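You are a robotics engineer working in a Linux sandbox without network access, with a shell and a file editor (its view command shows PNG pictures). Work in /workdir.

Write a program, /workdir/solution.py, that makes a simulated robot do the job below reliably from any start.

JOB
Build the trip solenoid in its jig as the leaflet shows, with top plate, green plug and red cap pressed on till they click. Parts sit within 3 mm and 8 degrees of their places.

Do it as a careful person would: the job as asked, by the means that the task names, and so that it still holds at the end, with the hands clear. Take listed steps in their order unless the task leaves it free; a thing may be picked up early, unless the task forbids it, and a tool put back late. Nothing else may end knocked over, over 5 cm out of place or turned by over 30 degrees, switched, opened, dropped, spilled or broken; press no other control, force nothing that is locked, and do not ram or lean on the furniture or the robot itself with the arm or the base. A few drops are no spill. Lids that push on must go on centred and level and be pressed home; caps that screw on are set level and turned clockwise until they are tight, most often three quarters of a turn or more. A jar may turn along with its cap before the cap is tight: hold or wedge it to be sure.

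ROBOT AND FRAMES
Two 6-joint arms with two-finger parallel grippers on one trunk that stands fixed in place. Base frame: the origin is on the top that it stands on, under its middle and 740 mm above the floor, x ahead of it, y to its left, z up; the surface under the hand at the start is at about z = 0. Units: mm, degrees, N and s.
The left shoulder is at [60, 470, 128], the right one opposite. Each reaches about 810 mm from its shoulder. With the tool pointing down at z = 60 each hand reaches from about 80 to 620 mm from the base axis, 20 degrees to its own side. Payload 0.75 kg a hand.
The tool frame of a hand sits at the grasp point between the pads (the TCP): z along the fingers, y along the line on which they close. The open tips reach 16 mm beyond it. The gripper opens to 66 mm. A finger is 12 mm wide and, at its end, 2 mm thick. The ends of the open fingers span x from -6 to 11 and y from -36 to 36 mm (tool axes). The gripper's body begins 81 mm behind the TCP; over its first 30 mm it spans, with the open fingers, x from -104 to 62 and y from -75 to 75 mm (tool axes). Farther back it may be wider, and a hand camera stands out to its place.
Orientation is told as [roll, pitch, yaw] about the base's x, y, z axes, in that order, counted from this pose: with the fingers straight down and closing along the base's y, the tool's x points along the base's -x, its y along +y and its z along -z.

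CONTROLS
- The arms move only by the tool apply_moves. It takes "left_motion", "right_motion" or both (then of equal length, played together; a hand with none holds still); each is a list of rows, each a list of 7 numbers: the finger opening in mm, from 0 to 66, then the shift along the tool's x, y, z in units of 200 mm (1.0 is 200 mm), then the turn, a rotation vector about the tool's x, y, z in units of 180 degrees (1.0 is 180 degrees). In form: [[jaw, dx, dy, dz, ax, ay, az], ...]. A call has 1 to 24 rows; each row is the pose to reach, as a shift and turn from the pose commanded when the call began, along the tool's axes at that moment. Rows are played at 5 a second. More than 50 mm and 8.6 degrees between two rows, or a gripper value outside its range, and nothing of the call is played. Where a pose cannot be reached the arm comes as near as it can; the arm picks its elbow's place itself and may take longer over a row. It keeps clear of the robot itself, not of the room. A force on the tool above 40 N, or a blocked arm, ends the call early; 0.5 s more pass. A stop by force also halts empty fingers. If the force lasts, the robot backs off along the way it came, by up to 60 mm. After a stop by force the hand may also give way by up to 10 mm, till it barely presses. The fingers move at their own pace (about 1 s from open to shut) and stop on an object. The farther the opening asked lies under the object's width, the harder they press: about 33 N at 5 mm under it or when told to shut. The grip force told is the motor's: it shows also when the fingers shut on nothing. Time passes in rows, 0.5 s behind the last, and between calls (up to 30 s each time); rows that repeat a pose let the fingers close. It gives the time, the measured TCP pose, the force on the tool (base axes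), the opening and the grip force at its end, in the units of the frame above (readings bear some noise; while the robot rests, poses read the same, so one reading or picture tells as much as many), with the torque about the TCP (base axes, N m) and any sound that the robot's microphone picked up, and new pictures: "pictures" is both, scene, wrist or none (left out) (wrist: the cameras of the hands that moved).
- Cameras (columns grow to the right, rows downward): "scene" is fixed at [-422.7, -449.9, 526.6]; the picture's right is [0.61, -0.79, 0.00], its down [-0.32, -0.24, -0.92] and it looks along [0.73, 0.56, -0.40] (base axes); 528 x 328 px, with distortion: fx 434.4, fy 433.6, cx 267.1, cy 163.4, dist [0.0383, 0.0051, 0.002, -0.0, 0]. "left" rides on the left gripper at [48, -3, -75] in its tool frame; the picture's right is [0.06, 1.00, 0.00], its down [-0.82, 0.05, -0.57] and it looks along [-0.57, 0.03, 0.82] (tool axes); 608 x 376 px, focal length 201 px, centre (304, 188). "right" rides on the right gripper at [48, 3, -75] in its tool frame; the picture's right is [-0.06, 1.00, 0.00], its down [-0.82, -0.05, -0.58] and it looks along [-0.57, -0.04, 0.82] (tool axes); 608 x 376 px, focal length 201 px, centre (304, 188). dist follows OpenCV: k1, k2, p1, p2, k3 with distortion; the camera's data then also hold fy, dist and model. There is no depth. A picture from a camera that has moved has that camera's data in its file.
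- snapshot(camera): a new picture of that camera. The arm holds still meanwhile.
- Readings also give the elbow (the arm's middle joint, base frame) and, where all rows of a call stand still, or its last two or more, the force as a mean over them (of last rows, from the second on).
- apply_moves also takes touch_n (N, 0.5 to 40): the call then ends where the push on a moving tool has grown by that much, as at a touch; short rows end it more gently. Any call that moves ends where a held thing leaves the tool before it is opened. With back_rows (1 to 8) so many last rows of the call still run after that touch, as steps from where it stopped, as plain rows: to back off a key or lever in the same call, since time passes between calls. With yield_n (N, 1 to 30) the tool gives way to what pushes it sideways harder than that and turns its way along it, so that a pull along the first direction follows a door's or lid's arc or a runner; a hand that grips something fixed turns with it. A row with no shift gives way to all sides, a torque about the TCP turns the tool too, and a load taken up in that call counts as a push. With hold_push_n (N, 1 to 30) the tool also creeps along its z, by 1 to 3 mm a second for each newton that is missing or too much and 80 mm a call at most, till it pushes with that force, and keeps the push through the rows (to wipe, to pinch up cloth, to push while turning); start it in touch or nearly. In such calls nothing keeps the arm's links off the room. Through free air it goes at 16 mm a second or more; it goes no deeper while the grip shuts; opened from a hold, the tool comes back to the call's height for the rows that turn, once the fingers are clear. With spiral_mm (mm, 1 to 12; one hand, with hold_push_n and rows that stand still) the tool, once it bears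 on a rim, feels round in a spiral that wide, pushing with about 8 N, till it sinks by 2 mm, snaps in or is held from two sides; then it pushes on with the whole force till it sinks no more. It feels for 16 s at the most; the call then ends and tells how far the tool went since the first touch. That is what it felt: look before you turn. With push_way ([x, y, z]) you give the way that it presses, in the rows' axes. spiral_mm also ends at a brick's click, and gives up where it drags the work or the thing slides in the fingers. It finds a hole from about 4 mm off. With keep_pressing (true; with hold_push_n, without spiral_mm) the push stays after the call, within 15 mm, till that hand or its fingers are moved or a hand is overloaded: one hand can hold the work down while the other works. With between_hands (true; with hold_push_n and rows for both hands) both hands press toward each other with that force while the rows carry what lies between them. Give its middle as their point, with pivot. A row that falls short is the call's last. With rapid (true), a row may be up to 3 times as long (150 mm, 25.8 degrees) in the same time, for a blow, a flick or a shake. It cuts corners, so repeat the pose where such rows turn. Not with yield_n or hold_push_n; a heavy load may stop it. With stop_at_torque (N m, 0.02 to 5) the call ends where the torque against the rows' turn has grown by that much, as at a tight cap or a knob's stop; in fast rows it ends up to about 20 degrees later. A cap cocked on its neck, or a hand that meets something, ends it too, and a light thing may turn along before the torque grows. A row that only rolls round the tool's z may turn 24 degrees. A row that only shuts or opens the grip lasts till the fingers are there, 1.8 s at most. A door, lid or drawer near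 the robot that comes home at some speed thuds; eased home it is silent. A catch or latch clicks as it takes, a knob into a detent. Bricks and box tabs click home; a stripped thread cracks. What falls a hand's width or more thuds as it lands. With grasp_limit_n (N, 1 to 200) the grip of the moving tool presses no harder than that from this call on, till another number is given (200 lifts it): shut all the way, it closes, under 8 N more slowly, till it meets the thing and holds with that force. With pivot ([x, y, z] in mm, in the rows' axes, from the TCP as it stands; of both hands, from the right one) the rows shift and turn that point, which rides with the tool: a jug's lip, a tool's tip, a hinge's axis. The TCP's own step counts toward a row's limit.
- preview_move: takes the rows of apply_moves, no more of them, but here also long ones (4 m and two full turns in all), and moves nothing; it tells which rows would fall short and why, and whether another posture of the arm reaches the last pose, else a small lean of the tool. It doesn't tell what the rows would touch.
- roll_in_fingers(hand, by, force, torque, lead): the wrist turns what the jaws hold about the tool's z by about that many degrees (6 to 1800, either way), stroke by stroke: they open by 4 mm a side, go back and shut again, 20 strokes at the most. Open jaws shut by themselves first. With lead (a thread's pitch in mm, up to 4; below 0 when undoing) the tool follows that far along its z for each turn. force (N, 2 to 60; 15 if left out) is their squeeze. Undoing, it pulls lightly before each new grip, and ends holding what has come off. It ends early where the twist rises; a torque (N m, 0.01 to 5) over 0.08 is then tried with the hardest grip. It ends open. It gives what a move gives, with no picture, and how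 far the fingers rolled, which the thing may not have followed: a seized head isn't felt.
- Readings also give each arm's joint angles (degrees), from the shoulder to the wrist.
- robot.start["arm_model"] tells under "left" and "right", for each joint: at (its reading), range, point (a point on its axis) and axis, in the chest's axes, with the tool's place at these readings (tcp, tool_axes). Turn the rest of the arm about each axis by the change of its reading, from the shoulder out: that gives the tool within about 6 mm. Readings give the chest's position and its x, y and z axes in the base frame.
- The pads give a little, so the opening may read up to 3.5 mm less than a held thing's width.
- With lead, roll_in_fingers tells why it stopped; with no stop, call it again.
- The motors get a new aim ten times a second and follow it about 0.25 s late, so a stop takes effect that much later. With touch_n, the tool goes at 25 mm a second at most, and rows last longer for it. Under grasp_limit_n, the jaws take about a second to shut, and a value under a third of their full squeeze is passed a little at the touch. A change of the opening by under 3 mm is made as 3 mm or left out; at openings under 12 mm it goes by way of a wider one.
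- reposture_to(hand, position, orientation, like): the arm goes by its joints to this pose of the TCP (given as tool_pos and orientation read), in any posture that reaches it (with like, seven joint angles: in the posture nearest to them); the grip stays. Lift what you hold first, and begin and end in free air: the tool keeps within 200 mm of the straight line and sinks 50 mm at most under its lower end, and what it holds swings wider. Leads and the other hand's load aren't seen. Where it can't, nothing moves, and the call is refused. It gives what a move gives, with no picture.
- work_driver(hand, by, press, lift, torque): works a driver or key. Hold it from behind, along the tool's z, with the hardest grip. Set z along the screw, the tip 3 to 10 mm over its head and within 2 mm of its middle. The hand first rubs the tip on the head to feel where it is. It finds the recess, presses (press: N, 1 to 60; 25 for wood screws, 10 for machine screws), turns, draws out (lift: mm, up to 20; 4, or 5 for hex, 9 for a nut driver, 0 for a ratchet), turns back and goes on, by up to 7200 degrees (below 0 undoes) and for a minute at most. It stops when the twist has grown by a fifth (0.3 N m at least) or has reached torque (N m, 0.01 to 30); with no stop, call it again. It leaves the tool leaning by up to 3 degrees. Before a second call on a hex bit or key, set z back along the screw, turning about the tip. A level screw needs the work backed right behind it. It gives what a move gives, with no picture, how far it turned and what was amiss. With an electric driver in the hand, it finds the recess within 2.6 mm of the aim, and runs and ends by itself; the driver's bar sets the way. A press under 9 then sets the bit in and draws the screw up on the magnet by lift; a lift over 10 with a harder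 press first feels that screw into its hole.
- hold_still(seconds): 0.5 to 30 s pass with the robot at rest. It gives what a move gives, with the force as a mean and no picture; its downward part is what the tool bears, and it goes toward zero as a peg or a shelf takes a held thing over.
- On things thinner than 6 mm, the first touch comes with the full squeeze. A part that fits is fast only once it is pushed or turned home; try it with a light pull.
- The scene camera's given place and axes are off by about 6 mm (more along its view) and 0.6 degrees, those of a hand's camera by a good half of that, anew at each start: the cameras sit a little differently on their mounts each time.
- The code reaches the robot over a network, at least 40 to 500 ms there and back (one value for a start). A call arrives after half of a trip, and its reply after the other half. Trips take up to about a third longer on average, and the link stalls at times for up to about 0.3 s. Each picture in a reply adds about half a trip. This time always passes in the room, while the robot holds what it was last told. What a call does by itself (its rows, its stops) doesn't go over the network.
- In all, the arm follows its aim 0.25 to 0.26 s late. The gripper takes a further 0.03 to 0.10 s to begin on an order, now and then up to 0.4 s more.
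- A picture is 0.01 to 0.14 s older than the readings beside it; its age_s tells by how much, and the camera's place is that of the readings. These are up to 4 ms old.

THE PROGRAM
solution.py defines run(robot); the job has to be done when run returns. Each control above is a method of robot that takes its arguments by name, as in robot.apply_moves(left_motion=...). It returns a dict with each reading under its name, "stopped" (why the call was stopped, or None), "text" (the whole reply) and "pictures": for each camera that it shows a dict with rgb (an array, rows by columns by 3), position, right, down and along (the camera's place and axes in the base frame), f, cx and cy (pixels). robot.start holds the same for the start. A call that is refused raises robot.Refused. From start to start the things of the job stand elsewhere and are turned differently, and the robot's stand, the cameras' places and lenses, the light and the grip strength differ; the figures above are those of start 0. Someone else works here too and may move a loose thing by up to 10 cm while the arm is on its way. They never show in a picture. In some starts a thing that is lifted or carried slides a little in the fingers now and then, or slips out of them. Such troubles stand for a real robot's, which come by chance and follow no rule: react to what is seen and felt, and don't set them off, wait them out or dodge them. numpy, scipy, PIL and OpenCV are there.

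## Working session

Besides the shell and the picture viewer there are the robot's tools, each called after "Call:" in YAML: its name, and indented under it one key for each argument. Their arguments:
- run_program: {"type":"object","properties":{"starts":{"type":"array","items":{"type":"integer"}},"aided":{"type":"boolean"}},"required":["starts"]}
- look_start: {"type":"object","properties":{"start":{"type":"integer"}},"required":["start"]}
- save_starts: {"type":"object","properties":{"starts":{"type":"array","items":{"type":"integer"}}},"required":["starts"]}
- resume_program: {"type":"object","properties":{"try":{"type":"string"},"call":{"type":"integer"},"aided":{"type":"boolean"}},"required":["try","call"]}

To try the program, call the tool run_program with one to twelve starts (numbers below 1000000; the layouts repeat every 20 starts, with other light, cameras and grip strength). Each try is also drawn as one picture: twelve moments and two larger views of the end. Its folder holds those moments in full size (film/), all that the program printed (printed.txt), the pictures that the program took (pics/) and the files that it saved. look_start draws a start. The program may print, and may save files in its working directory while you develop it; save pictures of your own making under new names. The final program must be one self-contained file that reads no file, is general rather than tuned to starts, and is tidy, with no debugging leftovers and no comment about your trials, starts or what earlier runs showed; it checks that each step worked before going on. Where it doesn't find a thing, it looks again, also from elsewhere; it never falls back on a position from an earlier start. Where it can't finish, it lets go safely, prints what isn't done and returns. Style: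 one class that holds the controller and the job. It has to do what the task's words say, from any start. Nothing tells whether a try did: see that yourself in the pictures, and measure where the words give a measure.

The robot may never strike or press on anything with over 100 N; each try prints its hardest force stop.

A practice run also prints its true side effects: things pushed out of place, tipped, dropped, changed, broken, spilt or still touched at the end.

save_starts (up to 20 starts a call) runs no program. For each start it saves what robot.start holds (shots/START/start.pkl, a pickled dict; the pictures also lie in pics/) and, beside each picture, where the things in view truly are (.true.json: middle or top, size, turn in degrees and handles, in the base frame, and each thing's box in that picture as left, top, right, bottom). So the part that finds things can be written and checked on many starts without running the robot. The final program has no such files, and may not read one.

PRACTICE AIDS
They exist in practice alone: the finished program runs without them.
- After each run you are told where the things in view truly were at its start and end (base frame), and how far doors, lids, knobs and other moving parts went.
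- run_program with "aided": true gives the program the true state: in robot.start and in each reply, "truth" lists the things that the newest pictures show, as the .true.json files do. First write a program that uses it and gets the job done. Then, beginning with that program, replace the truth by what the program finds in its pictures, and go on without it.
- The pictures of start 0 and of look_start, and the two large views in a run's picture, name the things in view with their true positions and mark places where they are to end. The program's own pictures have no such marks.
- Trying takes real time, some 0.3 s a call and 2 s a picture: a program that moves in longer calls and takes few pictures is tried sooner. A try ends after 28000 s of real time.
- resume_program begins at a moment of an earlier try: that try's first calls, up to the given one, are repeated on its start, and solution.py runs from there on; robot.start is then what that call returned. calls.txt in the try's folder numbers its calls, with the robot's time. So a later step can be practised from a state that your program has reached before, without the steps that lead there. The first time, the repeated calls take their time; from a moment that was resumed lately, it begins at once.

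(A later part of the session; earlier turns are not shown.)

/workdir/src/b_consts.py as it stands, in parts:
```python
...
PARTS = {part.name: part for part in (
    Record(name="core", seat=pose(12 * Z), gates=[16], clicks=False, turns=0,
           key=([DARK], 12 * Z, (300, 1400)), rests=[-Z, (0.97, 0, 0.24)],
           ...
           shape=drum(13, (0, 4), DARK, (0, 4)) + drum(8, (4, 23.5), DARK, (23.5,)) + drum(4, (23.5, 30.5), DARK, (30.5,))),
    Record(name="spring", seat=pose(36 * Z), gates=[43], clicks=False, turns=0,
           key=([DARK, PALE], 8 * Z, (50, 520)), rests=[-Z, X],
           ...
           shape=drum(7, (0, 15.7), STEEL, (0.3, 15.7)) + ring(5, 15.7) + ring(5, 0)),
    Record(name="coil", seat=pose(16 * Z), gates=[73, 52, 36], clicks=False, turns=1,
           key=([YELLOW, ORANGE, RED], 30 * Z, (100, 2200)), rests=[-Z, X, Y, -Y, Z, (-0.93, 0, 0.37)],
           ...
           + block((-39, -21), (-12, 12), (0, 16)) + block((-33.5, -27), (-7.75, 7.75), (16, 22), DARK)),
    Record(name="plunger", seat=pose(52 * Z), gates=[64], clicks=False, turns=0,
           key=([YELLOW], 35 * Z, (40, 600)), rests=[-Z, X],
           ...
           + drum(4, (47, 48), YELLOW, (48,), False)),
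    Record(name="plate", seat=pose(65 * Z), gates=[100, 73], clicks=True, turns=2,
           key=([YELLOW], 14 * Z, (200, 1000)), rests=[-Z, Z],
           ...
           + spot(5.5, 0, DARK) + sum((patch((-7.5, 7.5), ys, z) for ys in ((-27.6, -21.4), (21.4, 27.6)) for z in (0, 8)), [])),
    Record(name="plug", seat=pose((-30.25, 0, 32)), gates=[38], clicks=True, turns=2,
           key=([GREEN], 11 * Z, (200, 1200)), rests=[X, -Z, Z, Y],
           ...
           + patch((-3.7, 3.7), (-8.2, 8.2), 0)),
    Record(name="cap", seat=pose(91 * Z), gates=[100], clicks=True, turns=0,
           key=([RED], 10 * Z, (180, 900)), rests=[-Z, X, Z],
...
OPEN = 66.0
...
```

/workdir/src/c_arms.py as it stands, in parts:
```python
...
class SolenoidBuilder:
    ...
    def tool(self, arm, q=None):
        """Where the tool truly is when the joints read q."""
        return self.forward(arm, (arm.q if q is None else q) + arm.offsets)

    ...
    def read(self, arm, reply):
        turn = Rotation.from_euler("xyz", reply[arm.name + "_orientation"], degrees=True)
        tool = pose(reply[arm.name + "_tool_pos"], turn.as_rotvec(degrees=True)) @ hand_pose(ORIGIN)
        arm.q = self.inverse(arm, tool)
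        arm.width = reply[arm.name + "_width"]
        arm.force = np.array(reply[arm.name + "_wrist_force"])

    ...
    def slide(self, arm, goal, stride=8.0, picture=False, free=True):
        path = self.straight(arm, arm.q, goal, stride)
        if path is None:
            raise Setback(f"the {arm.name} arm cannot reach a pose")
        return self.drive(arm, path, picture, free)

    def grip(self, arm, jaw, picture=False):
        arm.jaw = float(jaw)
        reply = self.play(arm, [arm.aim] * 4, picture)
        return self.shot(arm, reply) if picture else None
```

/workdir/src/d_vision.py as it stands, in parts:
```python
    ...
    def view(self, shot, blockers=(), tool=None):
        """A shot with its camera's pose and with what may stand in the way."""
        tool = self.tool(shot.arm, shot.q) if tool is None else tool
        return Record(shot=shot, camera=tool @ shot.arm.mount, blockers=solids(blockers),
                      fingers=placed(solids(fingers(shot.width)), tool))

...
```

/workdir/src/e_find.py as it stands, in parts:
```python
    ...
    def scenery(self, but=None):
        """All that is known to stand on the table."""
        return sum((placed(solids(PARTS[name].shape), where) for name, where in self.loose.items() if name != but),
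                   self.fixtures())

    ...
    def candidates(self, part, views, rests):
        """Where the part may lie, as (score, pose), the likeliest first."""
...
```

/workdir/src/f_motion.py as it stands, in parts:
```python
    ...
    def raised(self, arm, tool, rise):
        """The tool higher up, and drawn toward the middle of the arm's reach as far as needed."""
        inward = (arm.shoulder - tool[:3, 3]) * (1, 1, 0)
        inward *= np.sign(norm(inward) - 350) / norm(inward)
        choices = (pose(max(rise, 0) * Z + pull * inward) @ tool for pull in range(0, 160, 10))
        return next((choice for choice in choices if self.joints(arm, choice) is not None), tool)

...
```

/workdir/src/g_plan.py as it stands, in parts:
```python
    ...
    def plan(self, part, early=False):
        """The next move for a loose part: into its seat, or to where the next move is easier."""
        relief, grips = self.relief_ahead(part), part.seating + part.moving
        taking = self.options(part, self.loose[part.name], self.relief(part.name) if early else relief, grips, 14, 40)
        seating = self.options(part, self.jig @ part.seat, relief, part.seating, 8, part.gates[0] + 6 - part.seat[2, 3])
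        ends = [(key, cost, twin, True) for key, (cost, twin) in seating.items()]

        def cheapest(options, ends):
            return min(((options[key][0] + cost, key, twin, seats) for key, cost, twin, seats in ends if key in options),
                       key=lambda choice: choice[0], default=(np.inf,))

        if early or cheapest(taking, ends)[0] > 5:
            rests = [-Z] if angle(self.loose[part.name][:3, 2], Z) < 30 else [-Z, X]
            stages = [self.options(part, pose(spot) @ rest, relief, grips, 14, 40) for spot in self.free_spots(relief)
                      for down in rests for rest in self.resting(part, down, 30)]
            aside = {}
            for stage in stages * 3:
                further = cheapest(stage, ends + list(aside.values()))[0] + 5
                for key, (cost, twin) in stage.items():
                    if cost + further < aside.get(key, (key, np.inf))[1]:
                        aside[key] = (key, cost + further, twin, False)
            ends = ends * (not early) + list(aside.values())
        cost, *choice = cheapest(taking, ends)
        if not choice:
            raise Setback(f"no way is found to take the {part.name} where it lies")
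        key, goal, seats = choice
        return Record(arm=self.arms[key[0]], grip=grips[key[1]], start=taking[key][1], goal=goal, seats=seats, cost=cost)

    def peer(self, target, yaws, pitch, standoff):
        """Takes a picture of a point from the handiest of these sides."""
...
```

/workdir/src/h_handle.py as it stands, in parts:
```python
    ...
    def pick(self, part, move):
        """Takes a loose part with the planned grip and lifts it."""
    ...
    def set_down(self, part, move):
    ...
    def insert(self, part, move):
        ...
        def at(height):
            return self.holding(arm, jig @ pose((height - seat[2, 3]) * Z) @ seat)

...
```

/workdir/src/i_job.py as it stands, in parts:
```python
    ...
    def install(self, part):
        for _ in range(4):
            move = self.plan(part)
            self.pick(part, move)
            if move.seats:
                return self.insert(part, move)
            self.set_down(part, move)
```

```bash
cd /workdir && cat src/h_handle.py src/i_job.py; cat dev/tail.py dev/body1.py dev/build.sh dev/ov.py dev/lib.py dev/p1.py
```

```text
    # ---------------------------------------------------------------------- handling parts

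    def track(self, part, shots, guess, slack):
        """Fits a loose part near where it is thought to be; None if it is not there."""
        blockers = self.scenery(but=part.name)
        views = [self.view(shot, blockers) for shot in shots]
        score, shift, _ = self.likeness(views[-1], placed(solids(part.shape), guess), slack)
        guess = pose(shift) @ guess
        middle = carry(guess, corners_of(part.shape).mean(0))
        plain = part.turns == 0 and abs(guess[2, 2]) > 0.99
        turns = [0] if plain else np.linspace(-1.2, 1.2, 9) * slack
        _, guess = self.search(views[-1:], part.shape, [nudged(guess, np.r_[ORIGIN, turn * Z], middle) for turn in turns],
                               grid(3, 3, 0, 0.5))
        found = self.fit(views, part.shape, guess, (4, 4, 1.5, 0.15, 0.15, 0.01 if plain else 4), middle)
        found.score = score
        return found if found.support > 0.25 and score > 0.4 else None

    def pick(self, part, move):
        """Takes a loose part with the planned grip and lifts it."""
        arm, grip, where = move.arm, move.grip, move.start
        arm.jaw = min(OPEN, grip.width + 14)
        top = carry(where, corners_of(part.shape))[:, 2].max()
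        clear = top - carry(where @ grip.tool, 16 * Z)[2]
        shots = [self.travel(arm, self.raised(arm, where @ grip.tool, clear + 18), picture=True)]
        for slack in (12, 4):
            found = self.track(part, shots, where, slack)
            if found is None:
                raise Setback(f"the {part.name} is not where it was")
            self.loose[part.name] = where = found.pose
            if slack == 12:
                self.slide(arm, self.raised(arm, where @ grip.tool, clear + 5))
                shots.append(self.slide(arm, where @ grip.tool, picture=True))
        self.settle(arm, where @ grip.tool, 12 * Z, 0.7)
        held = inv(self.tool(arm)) @ where
        self.grip(arm, max(grip.width - 9, 0))
        held = pose(-carry(held @ grip.tool, 12 * Z)[1] * Y) @ held
        arm.held = Record(part=part, pose=held, taken=held, width=grip.width)
        del self.loose[part.name]
        self.check_hold(arm, self.slide(arm, self.raised(arm, self.tool(arm), 35), picture=True))

    def check_hold(self, arm, shot):
        """Measures anew how the part lies between the fingers."""
        held = arm.held
        if not -4.5 < arm.width - held.width < 2.5:
            raise Setback(f"the {held.part.name} is not in the hand")
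        view = self.view(shot, placed(self.scenery(), inv(self.tool(arm))), np.eye(4))
        shape, pads = held.part.shape, np.array([2.0, 0, 12])
        found = self.fit([view], shape, held.pose, (0.7, 0.3, 0.15, 0.1, 0.1, 1), pads, held.taken)
        held.pose = found.pose

    def holding(self, arm, goal):
        """The tool pose that brings the held part to this pose, or to one that is as good."""
        tool = goal @ inv(arm.held.pose)
        return tool

    def foot(self, arm):
        return carry(self.tool(arm), arm.held.pose[:3, 3])

    def descend(self, arm, over, goal):
        """Lowers the held part along the line between two tool poses; tells how far it stays above the last."""
        point = arm.held.pose[:3, 3]
        depth = gap(goal, over)[2]
        if depth < 10:
            path = np.linspace(self.steer(arm, over, point), self.steer(arm, goal, point), 6)
            path[:, 1] = np.maximum(path[:, 1], arm.q[1])
            self.drive(arm, [path[0], *path], free=False)
        else:
            self.slide(arm, goal, stride=3, free=False)
        if gap(goal, self.tool(arm), point)[2] > 0.8:
            self.lean(arm, point, 2, 2)
        return gap(goal, self.tool(arm), point)[2]

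    def let_go(self, arm, play):
        """Opens the fingers a little and draws them up."""
        self.relax(arm)
        self.grip(arm, min(OPEN, arm.held.width + play))
        arm.held = None
        return self.slide(arm, self.raised(arm, self.tool(arm), 40), picture=True, free=False)

    def set_down(self, part, move):
        arm = move.arm
        self.check_hold(arm, self.travel(arm, self.holding(arm, pose(14 * Z) @ move.goal), picture=True))
        self.slide(arm, self.holding(arm, pose(5 * Z) @ move.goal))
        for _ in range(4):
            if self.descend(arm, self.tool(arm), pose(-6 * Z) @ self.tool(arm)) > 1.5:
                break
        where = self.tool(arm) @ arm.held.pose
        self.loose[part.name] = pose((where - move.goal)[:3, 3] * (1, 1, 0)) @ move.goal
        found = self.track(part, [self.let_go(arm, 14)], self.loose[part.name], 6)
        if found is None:
            raise Setback(f"the {part.name} did not stay where it was put")

    def sight_seat(self, arm, shot, jig):
        """The jig's pose as it shows past the held part."""
        seen = self.sight_jig(shot, placed(arm.held.part.shape, self.tool(arm) @ arm.held.pose), jig)
        if seen is None:
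            raise Setback("the jig is not seen well")
        return seen

    def insert(self, part, move):
        arm, jig, seat = move.arm, self.jig, inv(self.jig) @ move.goal

        def at(height):
            return self.holding(arm, jig @ pose((height - seat[2, 3]) * Z) @ seat)

        shot = self.travel(arm, at(max(part.gates[0] + 9, 80)), picture=True)
        self.check_hold(arm, shot)
        jig = self.sight_seat(arm, shot, jig)
        for gate, below in zip(part.gates, [gate + 4 for gate in part.gates[1:]] + [seat[2, 3] - 1]):
            self.settle(arm, at(gate + 4), arm.held.pose[:3, 3], 1.5)
            for attempt in range(8):
                if attempt % 3 == 0:
                    shot = self.look(arm)
                    jig = self.sight_seat(arm, shot, jig)
                self.settle(arm, at(gate + 3), arm.held.pose[:3, 3], 0.6)
                if self.descend(arm, at(gate + 3), at(gate - 4.5)) < 2.5:
                    break
                self.drive(arm, [self.steer(arm, at(gate + 3), arm.held.pose[:3, 3])], free=False)
            else:
                raise Setback(f"the {part.name} does not go in")
            if below < gate - 5:
                self.descend(arm, at(gate - 4.5), at(below))
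        if part.clicks:
            self.clicked = False
            for force in (10, 8, 6, 5):
                self.lean(arm, arm.held.pose[:3, 3], force, 3)
                if self.clicked:
                    break
        self.let_go(arm, 8)
        self.seated[part.name] = part.seat

    # ----------------------------------------------------------------------------- the job

    def sweep(self, arm):
        """Pictures of this arm's half of the table."""
        arm.jaw = OPEN
        shots = [self.slide(arm, hand_pose((230, arm.side * y, 220), arm.side * yaw, pitch), 35, picture=True)
                 for y, pitch, yaw in ((360, 25, 0), (360, 0, 0), (360, -25, 0), (130, -25, 0), (130, 0, 0),
                                       (130, 25, 0), (130, 0, -60), (200, -20, -90))]
        self.park(arm)
        return shots

    def survey(self):
        for arm in self.arms:
            self.slide(arm, hand_pose((230, self.tool(arm)[1, 3], 240)), 35)
            self.park(arm)
        shots = []
        for arm in self.arms:
            own = self.sweep(arm)
            self.calibrate_mount(arm, own[:3])
            if not self.find_jig(arm, own):
                raise Unfinished("the jig is not found")
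            shots += own
        self.find_leaflet(shots)
        for name in ("coil", "plate", "plug", "cap", "core", "plunger", "spring"):
            part, blockers = PARTS[name], self.scenery()
            found = self.candidates(part, [self.view(shot, blockers) for shot in shots], part.rests[:1])
            if found:
                self.loose[name] = found[0][1]

    def install(self, part):
        for _ in range(4):
            move = self.plan(part)
            self.pick(part, move)
            if move.seats:
                return self.insert(part, move)
            self.set_down(part, move)

import pickle, time, os, sys, functools, traceback
np.set_printoptions(precision=2, suppress=True, linewidth=200)
class Rec:
    def __init__(s, robot):
        s.r = robot; s.start = robot.start; s.Refused = robot.Refused; s.n = 0; s.last = robot.start; s.truth = {}; s.text = []
    def __getattr__(s, name):
        def call(**kw):
            res = getattr(s.r, name)(**kw); s.n += 1
            if 't' in res: s.last = res
            for t in res.get('truth', []): s.truth[t['name'].split()[-1]] = (s.n, t)
            odd = [l for l in res['text'].split('\n') if not l.startswith(('t:', 'left_', 'right_', 'chest', 'left joints', 'right joints'))]
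            if odd and name != 'snapshot': say('   TEXT', ' / '.join(odd)[:400])
            return res
        return call
J = None; DEPTH = [0]; LOG = []; OV = []
def say(*a):
    line = f"[{J.robot.n if J else 0}] " + ' ' * DEPTH[0] + ' '.join(str(x) for x in a); LOG.append(line)
    with open('trace.txt', 'a') as f: f.write(line + '\n')
def wrap(name, after=None, before=None):
    f = getattr(SolenoidBuilder, name)
    @functools.wraps(f)
    def g(self, *a, **k):
        ctx = before(self, *a, **k) if before else None
        DEPTH[0] += 1
        try: r = f(self, *a, **k)
        except Setback as e: DEPTH[0] -= 1; say(name, 'SETBACK', e); raise
        DEPTH[0] -= 1
        if after: after(self, r, ctx, *a, **k)
        return r
    setattr(SolenoidBuilder, name, g)
def overlay(j, view, shape, label, size=300):
    P, uv, n = j.outline(view, shape)
    if not len(uv): return
    off, g = j.nearest_edges(j.tones(view.shot), uv, n, 1.5)
    u, v = (uv.max(0) + uv.min(0)) / 2; half = (uv.max(0) - uv.min(0)).max() * .62 + 8; sc = size / 2 / half
    M = np.array([[-sc, 0, (u + half) * sc], [0, -sc, (v + half) * sc]], float)
    im = cv2.warpAffine((255 * (view.shot.rgb / 255.) ** .75).astype('uint8'), M, (size, size), flags=cv2.INTER_CUBIC)
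    for p, o, gg in zip(uv, off, g):
        a = M @ [*p, 1]; cv2.circle(im, (int(a[0] * 16), int(a[1] * 16)), 10, (0, 255, 0) if abs(o) < .7 and gg > .017 else (255, 0, 255), -1, cv2.LINE_AA, 4)
    for c, w in (((0, 0, 0), 3), ((255, 255, 0), 1)): cv2.putText(im, label, (3, 13), 0, .45, c, w, cv2.LINE_AA)
    os.makedirs('ov', exist_ok=True); OV.append(0); cv2.imwrite(f'ov/{j.robot.n:04d}_{len(OV):03d}_{label.split()[1]}.jpg', im[..., ::-1])
FITS = []
def nameof(shape): return next((p.name for p in PARTS.values() if p.shape is shape), 'jig')
def a_fit(j, r, c, views, shape, guess, *a, **k):
    j.lastfit = r
    if j.jig is None or not solids(shape): return
    caller = sys._getframe(2).f_code.co_name
    overlay(j, views[-1], placed(shape, r.pose), f"{j.robot.n} {nameof(shape)} {caller} {r.support:.2f}")
    FITS.append(dict(n=j.robot.n, caller=caller, name=nameof(shape), pose=r.pose, guess=guess, support=r.support, tool=j.tool(views[-1].shot.arm, views[-1].shot.q), q=views[-1].shot.q, width=views[-1].shot.width, arm=views[-1].shot.arm.name, mount=views[-1].shot.arm.mount))
def truth(j, name):
    n, t = j.robot.truth.get(name, (0, None))
    return f"truth@{n} {t['centre']} z{t['foot_top_z']} tilt{t['tilt']} yaw{t['yaw']}" if t else ''
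def heldtxt(T): return f"{T[:3,3]} axis {np.degrees(T[:2,2])}"
def snapshot_state(j, tag):
    state = {k: v for k, v in j.__dict__.items() if k not in ('robot',)}
    pickle.dump(state, open(f'state_{j.robot.n}.pkl', 'wb')); say('STATE', tag, j.robot.n, 't', j.robot.last['t'])
wrap('fit', a_fit)
wrap('track', lambda j, r, c, part, shots, guess, slack: say('track', part.name, r and f"{r.pose[:3,3]} moved {gap(guess, r.pose)} score {r.score:.2f}", f"sup {j.lastfit.support:.2f}/{j.lastfit.count}", truth(j, part.name)))
wrap('check_hold', lambda j, r, c, arm, shot: say('hold', f"w{arm.width}", heldtxt(arm.held.pose), 'd', gap(c, arm.held.pose), f"sup {j.lastfit.support:.2f}/{j.lastfit.count}"), lambda j, arm, shot: arm.held.pose)
wrap('sight_jig', lambda j, r, c, shot, *a, **k: j.jig is not None and say('jig', None if r is None else gap(j.jig, r, 50 * Z), f"sup {j.lastfit.support:.2f}/{j.lastfit.count}"))
wrap('settle', lambda j, r, c, arm, goal, point, tol: j.robot.n > c[1] and say('settle', c[0][:3], '->', gap(j.tool(arm), goal, point), j.robot.n - c[1], 'calls'), lambda j, arm, goal, point, tol: (gap(j.tool(arm), goal, point), j.robot.n))
wrap('descend', lambda j, r, c, arm, over, goal: say('descend', f"{gap(goal, over)[2]:.1f} short {r:.1f} xy", gap(goal, j.tool(arm), arm.held.pose[:3, 3])[[0, 1, 3, 4, 5]], 'foot', j.foot(arm) - j.jig[:3, 3], 'F', arm.force))
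wrap('lean', lambda j, r, c, arm, point, force, rows: say('lean', force, 'moved', gap(c[0], j.tool(arm), point), 'dq', arm.q - c[1], 'F', arm.force, 'w', arm.width), lambda j, arm, *a: (j.tool(arm), arm.q))
wrap('travel', lambda j, r, c, arm, goal, *a, **k: say('travel', arm.name, goal[:3, 3], 'err', gap(j.tool(arm), goal)))
wrap('plan', lambda j, r, c, part, *a, **k: say('PLAN', part.name, r.arm.name, 'seats' if r.seats else r.goal[:3, 3], f"cost {r.cost:.1f} tilt {angle((r.start @ r.grip.tool)[:3,2], -Z):.0f}"))
wrap('let_go', lambda j, r, c, arm, *a, **k: say('let_go', c, truth(j, c)), lambda j, arm, *a, **k: arm.held.part.name)
wrap('install', None, lambda j, part: snapshot_state(j, part.name))
def run(robot):
    global J
    J = j = SolenoidBuilder(Rec(robot)); t0 = time.process_time()
    if RESUME:
        j.__dict__.update(pickle.load(open(f'/workdir/runs/{RESUME[0]}/state_{RESUME[1]}.pkl', 'rb'))); j.robot.n = RESUME[1]
    try: body(j)
    except Exception: say(traceback.format_exc()); print(traceback.format_exc()[-600:])
    pickle.dump(FITS, open('fits.pkl', 'wb'))
    print('calls', j.robot.n, 't', j.robot.last['t'], 'cpu', round(time.process_time() - t0), 'seated', list(j.seated))
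def body(j):
    if not RESUME: j.survey()
    for part in PARTS.values():
        if part.name == 'plug': continue
        if part.name not in j.seated: j.install(part)
#!/bin/bash
# usage: build.sh BODY [RUN CALL]
cd /workdir
if [ -n "$2" ]; then R="('$2', $3)"; else R=None; fi
(cat src/*.py dev/tail.py; echo "RESUME = $R"; cat dev/$1.py) > solution.py
python -m py_compile solution.py
import sys,glob,os
from PIL import Image
# usage: ov.py cols RUN[:from[:to[:filter]]] ...
fs=[]
for a in sys.argv[2:]:
    p=a.split(':'); lo=int(p[1]) if len(p)>1 and p[1] else 0; hi=int(p[2]) if len(p)>2 and p[2] else 99999; fl=p[3].split(',') if len(p)>3 else ['']
    fs+=[f for f in sorted(glob.glob(f'/workdir/runs/{p[0]}/ov/*')) if lo<=int(os.path.basename(f)[:4])<=hi and any(x in os.path.basename(f) for x in fl)]
if os.path.exists('/workdir/pics/m.png'): os.remove('/workdir/pics/m.png')
cols=int(sys.argv[1]); ims=[Image.open(f) for f in fs[:30]]; W=ims[0].width
M=Image.new('RGB',(W*cols,W*((len(ims)+cols-1)//cols)))
for i,im in enumerate(ims): M.paste(im,((i%cols)*W,(i//cols)*W))
M.save('/workdir/pics/m.png'); print(len(fs))
import pickle,glob,json,sys,time,numpy as np
from PIL import Image, ImageDraw
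np.set_printoptions(precision=2, suppress=True, linewidth=200)
import os; os.chdir('/workdir')
exec(''.join(open(f).read() for f in sorted(glob.glob('/workdir/src/*.py'))))
def load(run): return pickle.load(open(glob.glob(f'/workdir/runs/{run}/log.pkl')[0],'rb'))
def layout(s):
    T={}
    for f in glob.glob(f'shots/{s%20}/**/*.true.json',recursive=True):
        for t in json.load(open(f))['things']: T[t['name'].split()[-1]]=t
    return T
def shots_of(j,log):
    out=[]
    for k,r in enumerate(log):
        for a in j.arms:
            if a.name+'_tool_pos' in r and a.name in r.get('pictures',{}):
                j.read(a,r); s=j.shot(a,r); s.k=k; s.reply=r; out.append(s)
    return out
def sheet(ims,cols,out='pics/m.png'):
    ims=[Image.fromarray(i) if isinstance(i,np.ndarray) else i for i in ims]
    W=max(i.width for i in ims);H=max(i.height for i in ims)
    M=Image.new('RGB',(W*cols,H*((len(ims)+cols-1)//cols)))
    for i,im in enumerate(ims): M.paste(im,((i%cols)*W,(i//cols)*H))
    M.save(out)
SURV=sorted(x.split('/')[1] for x in glob.glob('runs/01[01]_start*'))
PAL=np.array([[40,60,120],[255,0,0],[0,255,0],[255,255,0],[255,140,0],[0,0,0],[230,230,230],[90,0,90]],'u1')
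def overlay(j,view,shape,half=None,size=400,centre=None,labels=False):
    P,uv,n=j.outline(view,shape)
    off,g=j.nearest_edges(j.tones(view.shot),uv,n,1.5) if len(uv) else ([],[])
    if not len(uv): half=half or 150; centre=(304,188) if centre is None else centre
    u,v=(uv.max(0)+uv.min(0))/2 if centre is None else centre
    half=half or (uv.max(0)-uv.min(0)).max()*.65+4; sc=size/2/half
    M=np.array([[-sc,0,(u+half)*sc],[0,-sc,(v+half)*sc]],float)
    src=PAL[j.labels(view.shot)] if labels else (255*(view.shot.rgb/255.)**.75).astype('uint8')
    im=cv2.warpAffine(src,M,(size,size),flags=cv2.INTER_CUBIC)
    for p,o,gg in zip(uv,off,g):
        a=M@[*p,1]; cv2.circle(im,(int(a[0]*16),int(a[1]*16)),13,(0,255,0) if abs(o)<.7 and gg>.017 else (255,0,255),-1,cv2.LINE_AA,4)
    return im
def txt(im,t):
    cv2.putText(im,str(t),(3,13),0,.45,(0,0,0),3,cv2.LINE_AA); cv2.putText(im,str(t),(3,13),0,.45,(255,255,0),1,cv2.LINE_AA); return im
def surveyed(run,use=range(9),verbose=False):
    log=load(run); j=SolenoidBuilder(Record(start=log[0])); S=shots_of(j,log)[2:]
    S=[s for i,s in enumerate(S) if i%8 in use]
    for a in j.arms:
        sh=[s for s in S if s.arm is a]; j.calibrate_mount(a,sh[:3]); ok=j.find_jig(a,sh)
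        if verbose: print('  ',ok,a.offsets,[(round(s.found.support,2),s.found.count) for s in sh if hasattr(s,'found')])
    return j,S,log
def surveys():
    for run,(arms,jig,leaf,S,T,st) in pickle.load(open('dev/surv.pkl','rb')).items():
        j=SolenoidBuilder(Record(start=st)); j.arms,j.jig,j.leaflet=arms,jig,leaf; yield run,j,S,T
exec(open('/workdir/dev/lib.py').read())
st=load('011_start21')[0]
def world(s):
    T=layout(s); j=SolenoidBuilder(Record(start=st))
    yk={13:(242,100),16:(342,100)}.get(s) if 'yoke' not in T else T['yoke']['centre'][:2]
    j.jig=pose((yk[0]+8,yk[1],0))
    if 'leaflet' in T:
        L=T['leaflet']; j.leaflet=pose((*L['centre'][:2],0),(L['yaw']+90)*Z)@pose((-97,0,0))
    for n,p in PARTS.items():
        if n not in T: continue
        c=T[n]['centre']; w=pose((c[0],c[1],0),(T[n]['yaw']+90)*Z)
        if n=='coil': w=w@pose((9,0,0))
        if n=='plug': w=w@j.resting(p,X)[0]@pose(-11*Z)
        j.loose[n]=w
    return j
def hand(T): 
    return f"yaw {np.degrees(np.arctan2(-T[0,1],T[1,1])):.0f} tilt {angle(T[:3,2],-Z):.0f}"
if __name__=='__main__':
  for s in map(int,sys.argv[1:]) if sys.argv[1:] else range(20):
    j=world(s); out=[]; t=time.time()
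    for n,p in PARTS.items():
        if n not in j.loose: continue
        o=[]
        for k in range(5):
            try: m=j.plan(p)
            except Setback as e: o.append('FAIL'); break
            o.append(f"{m.arm.name[0]}{angle((m.start@m.grip.tool)[:3,2],-Z):.0f}"+(f"[{hand(m.goal@m.grip.tool).split()[1]}]" if m.seats else '')+f"({m.cost:.0f})")
            if m.seats: break
            j.loose[n]=m.goal
        del j.loose[n]; j.seated[n]=p.seat; out.append(n[:5]+' '+'>'.join(o))
    print(s,' | '.join(out),f'{time.time()-t:.0f}s')
```

View /workdir/start0/pics/000_scene.png

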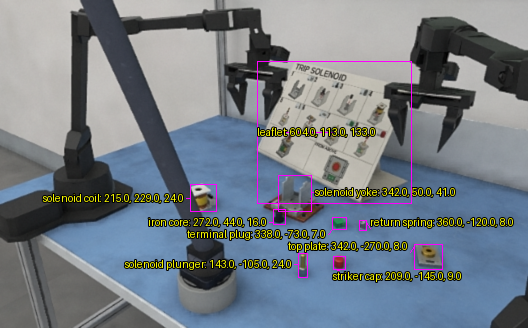

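```bash
cd /workdir && python - <<'E'
import re
p='src/g_plan.py'; s=open(p).read()
s=s.replace("part.seating, 8, part.gates[0] + 6 - part.seat[2, 3])","part.seating, 8, part.hover + 4 - part.seat[2, 3])")
open(p,'w').write(s)
p='src/b_consts.py'; s=open(p).read()
for g,h in (("gates=[16]",76),("gates=[43]",76),("gates=[73, 52, 36]",82),("gates=[64]",80),("gates=[100, 73]",109),("gates=[38]",50),("gates=[100],",109)):
    s=s.replace(g, g.rstrip(',')+f", hover={h}"+(',' if g.endswith(',') else ''))
open(p,'w').write(s)
p='src/h_handle.py'; s=open(p).read()
s=s.replace("at(max(part.gates[0] + 9, 80))","at(part.hover)")
open(p,'w').write(s)
p='src/i_job.py'; s=open(p).read()
s=s[:s.index("    def install")]+'''    def install(self, part):
        for _ in range(8):
            try:
                move = self.plan(part)
                self.pick(part, move)
                if move.seats:
                    return self.insert(part, move)
                self.set_down(part, move)
            except Setback as trouble:
                print(trouble)
                arm = move.arm
                if arm.held and arm.width > arm.held.width - 4.5 and "left the tool" not in str(trouble):
                    raise
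                last = self.loose.get(part.name, self.tool(arm))
                arm.held = None
                self.grip(arm, OPEN)
                self.slide(arm, self.raised(arm, self.tool(arm), 60))
                self.loose.pop(part.name, None)
                shot = self.peer(last[:3, 3] * (1, 1, 0), range(-90, 91, 30), 0, 150)
                found = self.candidates(part, [self.view(shot, self.scenery())], part.rests)
                self.loose[part.name] = found[0][1]
'''
open(p,'w').write(s)
E
grep -n "gates=" src/b_consts.py; python dev/p1.py 0 2 4 6 && dev/build.sh body1
```

```text
34:    Record(name="core", seat=pose(12 * Z), gates=[16], hover=76, clicks=False, turns=0,
38:    Record(name="spring", seat=pose(36 * Z), gates=[43], hover=76, clicks=False, turns=0,
42:    Record(name="coil", seat=pose(16 * Z), gates=[73, 52, 36], hover=82, clicks=False, turns=1,
50:    Record(name="plunger", seat=pose(52 * Z), gates=[64], hover=80, clicks=False, turns=0,
55:    Record(name="plate", seat=pose(65 * Z), gates=[100, 73], hover=109, clicks=True, turns=2,
60:    Record(name="plug", seat=pose((-30.25, 0, 32)), gates=[38], hover=50, clicks=True, turns=2,
65:    Record(name="cap", seat=pose(91 * Z), gates=[100], hover=109, clicks=True, turns=0,
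0 core l0[-90](4) | sprin r0(9)>l0[-90](4) | coil l0[-90](2) | plung r0(7)>l0[-60](2) | plate r0(7)>l0[-60](2) | plug r0(16)>r40(11)>l25[-0](4) | cap r0(7)>l0[-75](2) 4s
2 core r0[90](4) | sprin r0[90](4) | coil l0[-90](2) | plung l0[-75](2) | plate r0[120](2) | plug r40(11)>l25[-0](5) | cap r0[75](2) 1s
4 core l0[-90](4) | sprin l0[-90](4) | coil l0[-90](2) | plung r0[-165](4) | plate r0[180](5) | plug l20(16)>r40(11)>l25[-0](5) | cap FAIL 2s
6 core l0[-90](6) | sprin l0[-90](4) | coil l0[90](3) | plung l0[-60](2) | plate r0(7)>l0[-30](2) | plug r50(14)>l25[-0](4) | cap l0[-75](2) 2s
```

Call:
run_program:
  starts: [0,6,10,18]
  aided: true

```text
start 0: the program ran to its end; ended at 521 s after 226 calls; force stops 0; side effects: none; picture: runs/018_start0/film.png
truly, at the start (base frame, mm): iron core middle [272.0, 44.0, 16.0], turned -66.0 degrees; return spring middle [360.0, -120.0, 8.0], turned -20.0 degrees; solenoid coil middle [215.0, 229.0, 24.0], turned 73.0 degrees; solenoid plunger middle [143.0, -105.0, 24.0], turned 98.0 degrees; top plate middle [342.0, -270.0, 8.0], turned 27.0 degrees; terminal plug middle [338.0, -73.0, 7.0], turned -34.0 degrees; striker cap middle [209.0, -145.0, 9.0], turned 147.0 degrees; solenoid yoke middle [342.0, 50.0, 41.0], turned -90.0 degrees; leaflet middle [604.0, 113.0, 133.0], turned -105.0 degrees
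truly, at the end (base frame, mm): solenoid coil middle [341.0, 51.0, 40.0], turned -90.0 degrees; top plate middle [350.0, 50.0, 73.0], turned 90.0 degrees; terminal plug middle [338.0, -73.0, 7.0], turned -34.0 degrees; striker cap middle [350.0, 51.0, 99.0], turned 162.0 degrees; solenoid yoke middle [341.0, 50.0, 41.0], turned -90.0 degrees; leaflet middle [604.0, 113.0, 133.0], turned -105.0 degrees
calls 226 t 520.6 cpu 17 seated ['core', 'spring', 'coil', 'plunger', 'plate', 'cap']

start 6: the program ran to its end; ended at 387 s after 160 calls; force stops 1, the hardest at 41 N; side effects: sol plate is still touched; picture: runs/018_start6/film.png
truly, at the start (base frame, mm): iron core middle [348.0, -21.0, 16.0], turned 105.0 degrees; return spring middle [146.0, 73.0, 8.0], turned -129.0 degrees; solenoid coil middle [201.0, 176.0, 24.0], turned 112.0 degrees; solenoid plunger middle [313.0, 231.0, 24.0], turned -156.0 degrees; top plate middle [216.0, -147.0, 8.0], turned 154.0 degrees; terminal plug middle [253.0, -62.0, 7.0], turned 168.0 degrees; striker cap middle [200.0, -10.0, 9.0], turned -29.0 degrees; solenoid yoke middle [292.0, 50.0, 41.0], turned -90.0 degrees; leaflet middle [550.0, -17.0, 133.0], turned -90.0 degrees
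truly, at the end (base frame, mm): solenoid coil middle [291.0, 49.0, 40.0], turned -90.0 degrees; solenoid plunger middle [300.0, 48.0, 76.0], turned -170.0 degrees; top plate middle [302.0, 46.0, 100.0], turned 90.0 degrees; terminal plug middle [253.0, -62.0, 7.0], turned 168.0 degrees; striker cap middle [200.0, -10.0, 9.0], turned -29.0 degrees; solenoid yoke middle [292.0, 50.0, 41.0], turned -90.0 degrees; leaflet middle [550.0, -17.0, 133.0], turned -90.0 degrees
the left arm was stopped: stopped in row 9 (left hand): the force on the tool passed its limit at 41 N (the readings are from after the stop); the commanded pose is now the measured one
ution.py", line 1068, in descend
    self.drive(arm, [path[0], *path], free=False)
    ~~~~~~~~~~^^^^^^^^^^^^^^^^^^^^^^^^^^^^^^^^^^^
  File "solution.py", line 433, in drive
    reply = self.play(arm, aims + [last] * int(abs(heading[1])) + [rest] * (3 if picture else 2), picture)
  File "solution.py", line 413, in play
    raise Setback(f"the {arm.name} arm was stopped: {reply['stopped']}")
<run_path>.Setback: the left arm was stopped: stopped in row 9 (left hand): the force on the tool passed its limit at 41 N (the readings are from after the stop); the commanded pose is now the measured one

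calls 160 t 386.9 cpu 13 seated ['core', 'spring', 'coil', 'plunger']

start 10: the program ran to its end; ended at 114 s after 34 calls; force stops 0; side effects: none; picture: runs/018_start10/film.png
truly, at the start (base frame, mm): iron core middle [394.0, 145.0, 16.0], turned 83.0 degrees; return spring middle [299.0, 371.0, 8.0], turned 137.0 degrees; solenoid coil middle [133.0, 211.0, 24.0], turned 111.0 degrees; solenoid plunger middle [294.0, 251.0, 24.0], turned 31.0 degrees; top plate middle [155.0, 38.0, 8.0], turned 106.0 degrees; terminal plug middle [166.0, 117.0, 7.0], turned -2.0 degrees; striker cap middle [274.0, -228.0, 9.0], turned 133.0 degrees; solenoid yoke middle [292.0, 100.0, 41.0], turned -90.0 degrees; leaflet middle [540.0, 65.0, 133.0], turned -94.0 degrees
truly, at the end (base frame, mm): iron core middle [379.0, 72.0, 16.0], turned 87.0 degrees; return spring middle [299.0, 371.0, 8.0], turned 137.0 degrees; solenoid coil middle [133.0, 211.0, 24.0], turned 111.0 degrees; solenoid plunger middle [294.0, 251.0, 24.0], turned 31.0 degrees; top plate middle [155.0, 38.0, 8.0], turned 106.0 degrees; terminal plug middle [166.0, 117.0, 7.0], turned -2.0 degrees; striker cap middle [274.0, -228.0, 9.0], turned 133.0 degrees; solenoid yoke middle [292.0, 100.0, 41.0], turned -90.0 degrees
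the core is not where it was
no way is found to take the core where it lies
the core is not where it was
core is not where it was

During handling of the above exception, another exception occurred:

Traceback (most recent call last):
  File "solution.py", line 1257, in run
    try: body(j)
         ~~~~^^^
  File "solution.py", line 1266, in body
    if part.name not in j.seated: j.install(part)
                                  ~~~~~~~~~^^^^^^
  File "solution.py", line 1209, in g
    try: r = f(self, *a, **k)
             ~^^^^^^^^^^^^^^^
  File "solution.py", line 1183, in install
    self.loose[part.name] = found[0][1]
                            ~~~~~^^^
IndexError: list index out of range

calls 34 t 114.3 cpu 11 seated []

start 18: the program ran to its end; ended at 164 s after 60 calls; force stops 0; side effects: none; picture: runs/018_start18/film.png
truly, at the start (base frame, mm): iron core middle [238.0, -14.0, 16.0], turned 37.0 degrees; return spring middle [328.0, 173.0, 8.0], turned -121.0 degrees; solenoid coil middle [266.0, 147.0, 24.0], turned 121.0 degrees; solenoid plunger middle [285.0, -135.0, 24.0], turned 27.0 degrees; top plate middle [397.0, -65.0, 8.0], turned -32.0 degrees; terminal plug middle [189.0, 98.0, 7.0], turned 60.0 degrees; striker cap middle [280.0, -75.0, 9.0], turned 97.0 degrees; solenoid yoke middle [342.0, 50.0, 41.0], turned -90.0 degrees; leaflet middle [588.0, 15.0, 133.0], turned -82.0 degrees
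truly, at the end (base frame, mm): iron core middle [350.0, 50.0, 27.0], turned 25.0 degrees; return spring middle [352.0, 61.0, 43.0], turned 166.0 degrees; solenoid coil middle [218.0, 235.0, 24.0], turned 118.0 degrees; solenoid plunger middle [285.0, -135.0, 24.0], turned 27.0 degrees; top plate middle [397.0, -65.0, 8.0], turned -32.0 degrees; terminal plug middle [189.0, 98.0, 7.0], turned 60.0 degrees; striker cap middle [280.0, -75.0, 9.0], turned 97.0 degrees; solenoid yoke middle [342.0, 50.0, 41.0], turned -90.0 degrees; leaflet middle [588.0, 15.0, 133.0], turned -82.0 degrees
the coil is not where it was
coil is not where it was

During handling of the above exception, another exception occurred:

Traceback (most recent call last):
  File "solution.py", line 1257, in run
    try: body(j)
         ~~~~^^^
  File "solution.py", line 1266, in body
    if part.name not in j.seated: j.install(part)
                                  ~~~~~~~~~^^^^^^
  File "solution.py", line 1209, in g
    try: r = f(self, *a, **k)
             ~^^^^^^^^^^^^^^^
  File "solution.py", line 1183, in install
    self.loose[part.name] = found[0][1]
                            ~~~~~^^^
IndexError: list index out of range

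calls 60 t 164.1 cpu 11 seated ['core', 'spring']
```

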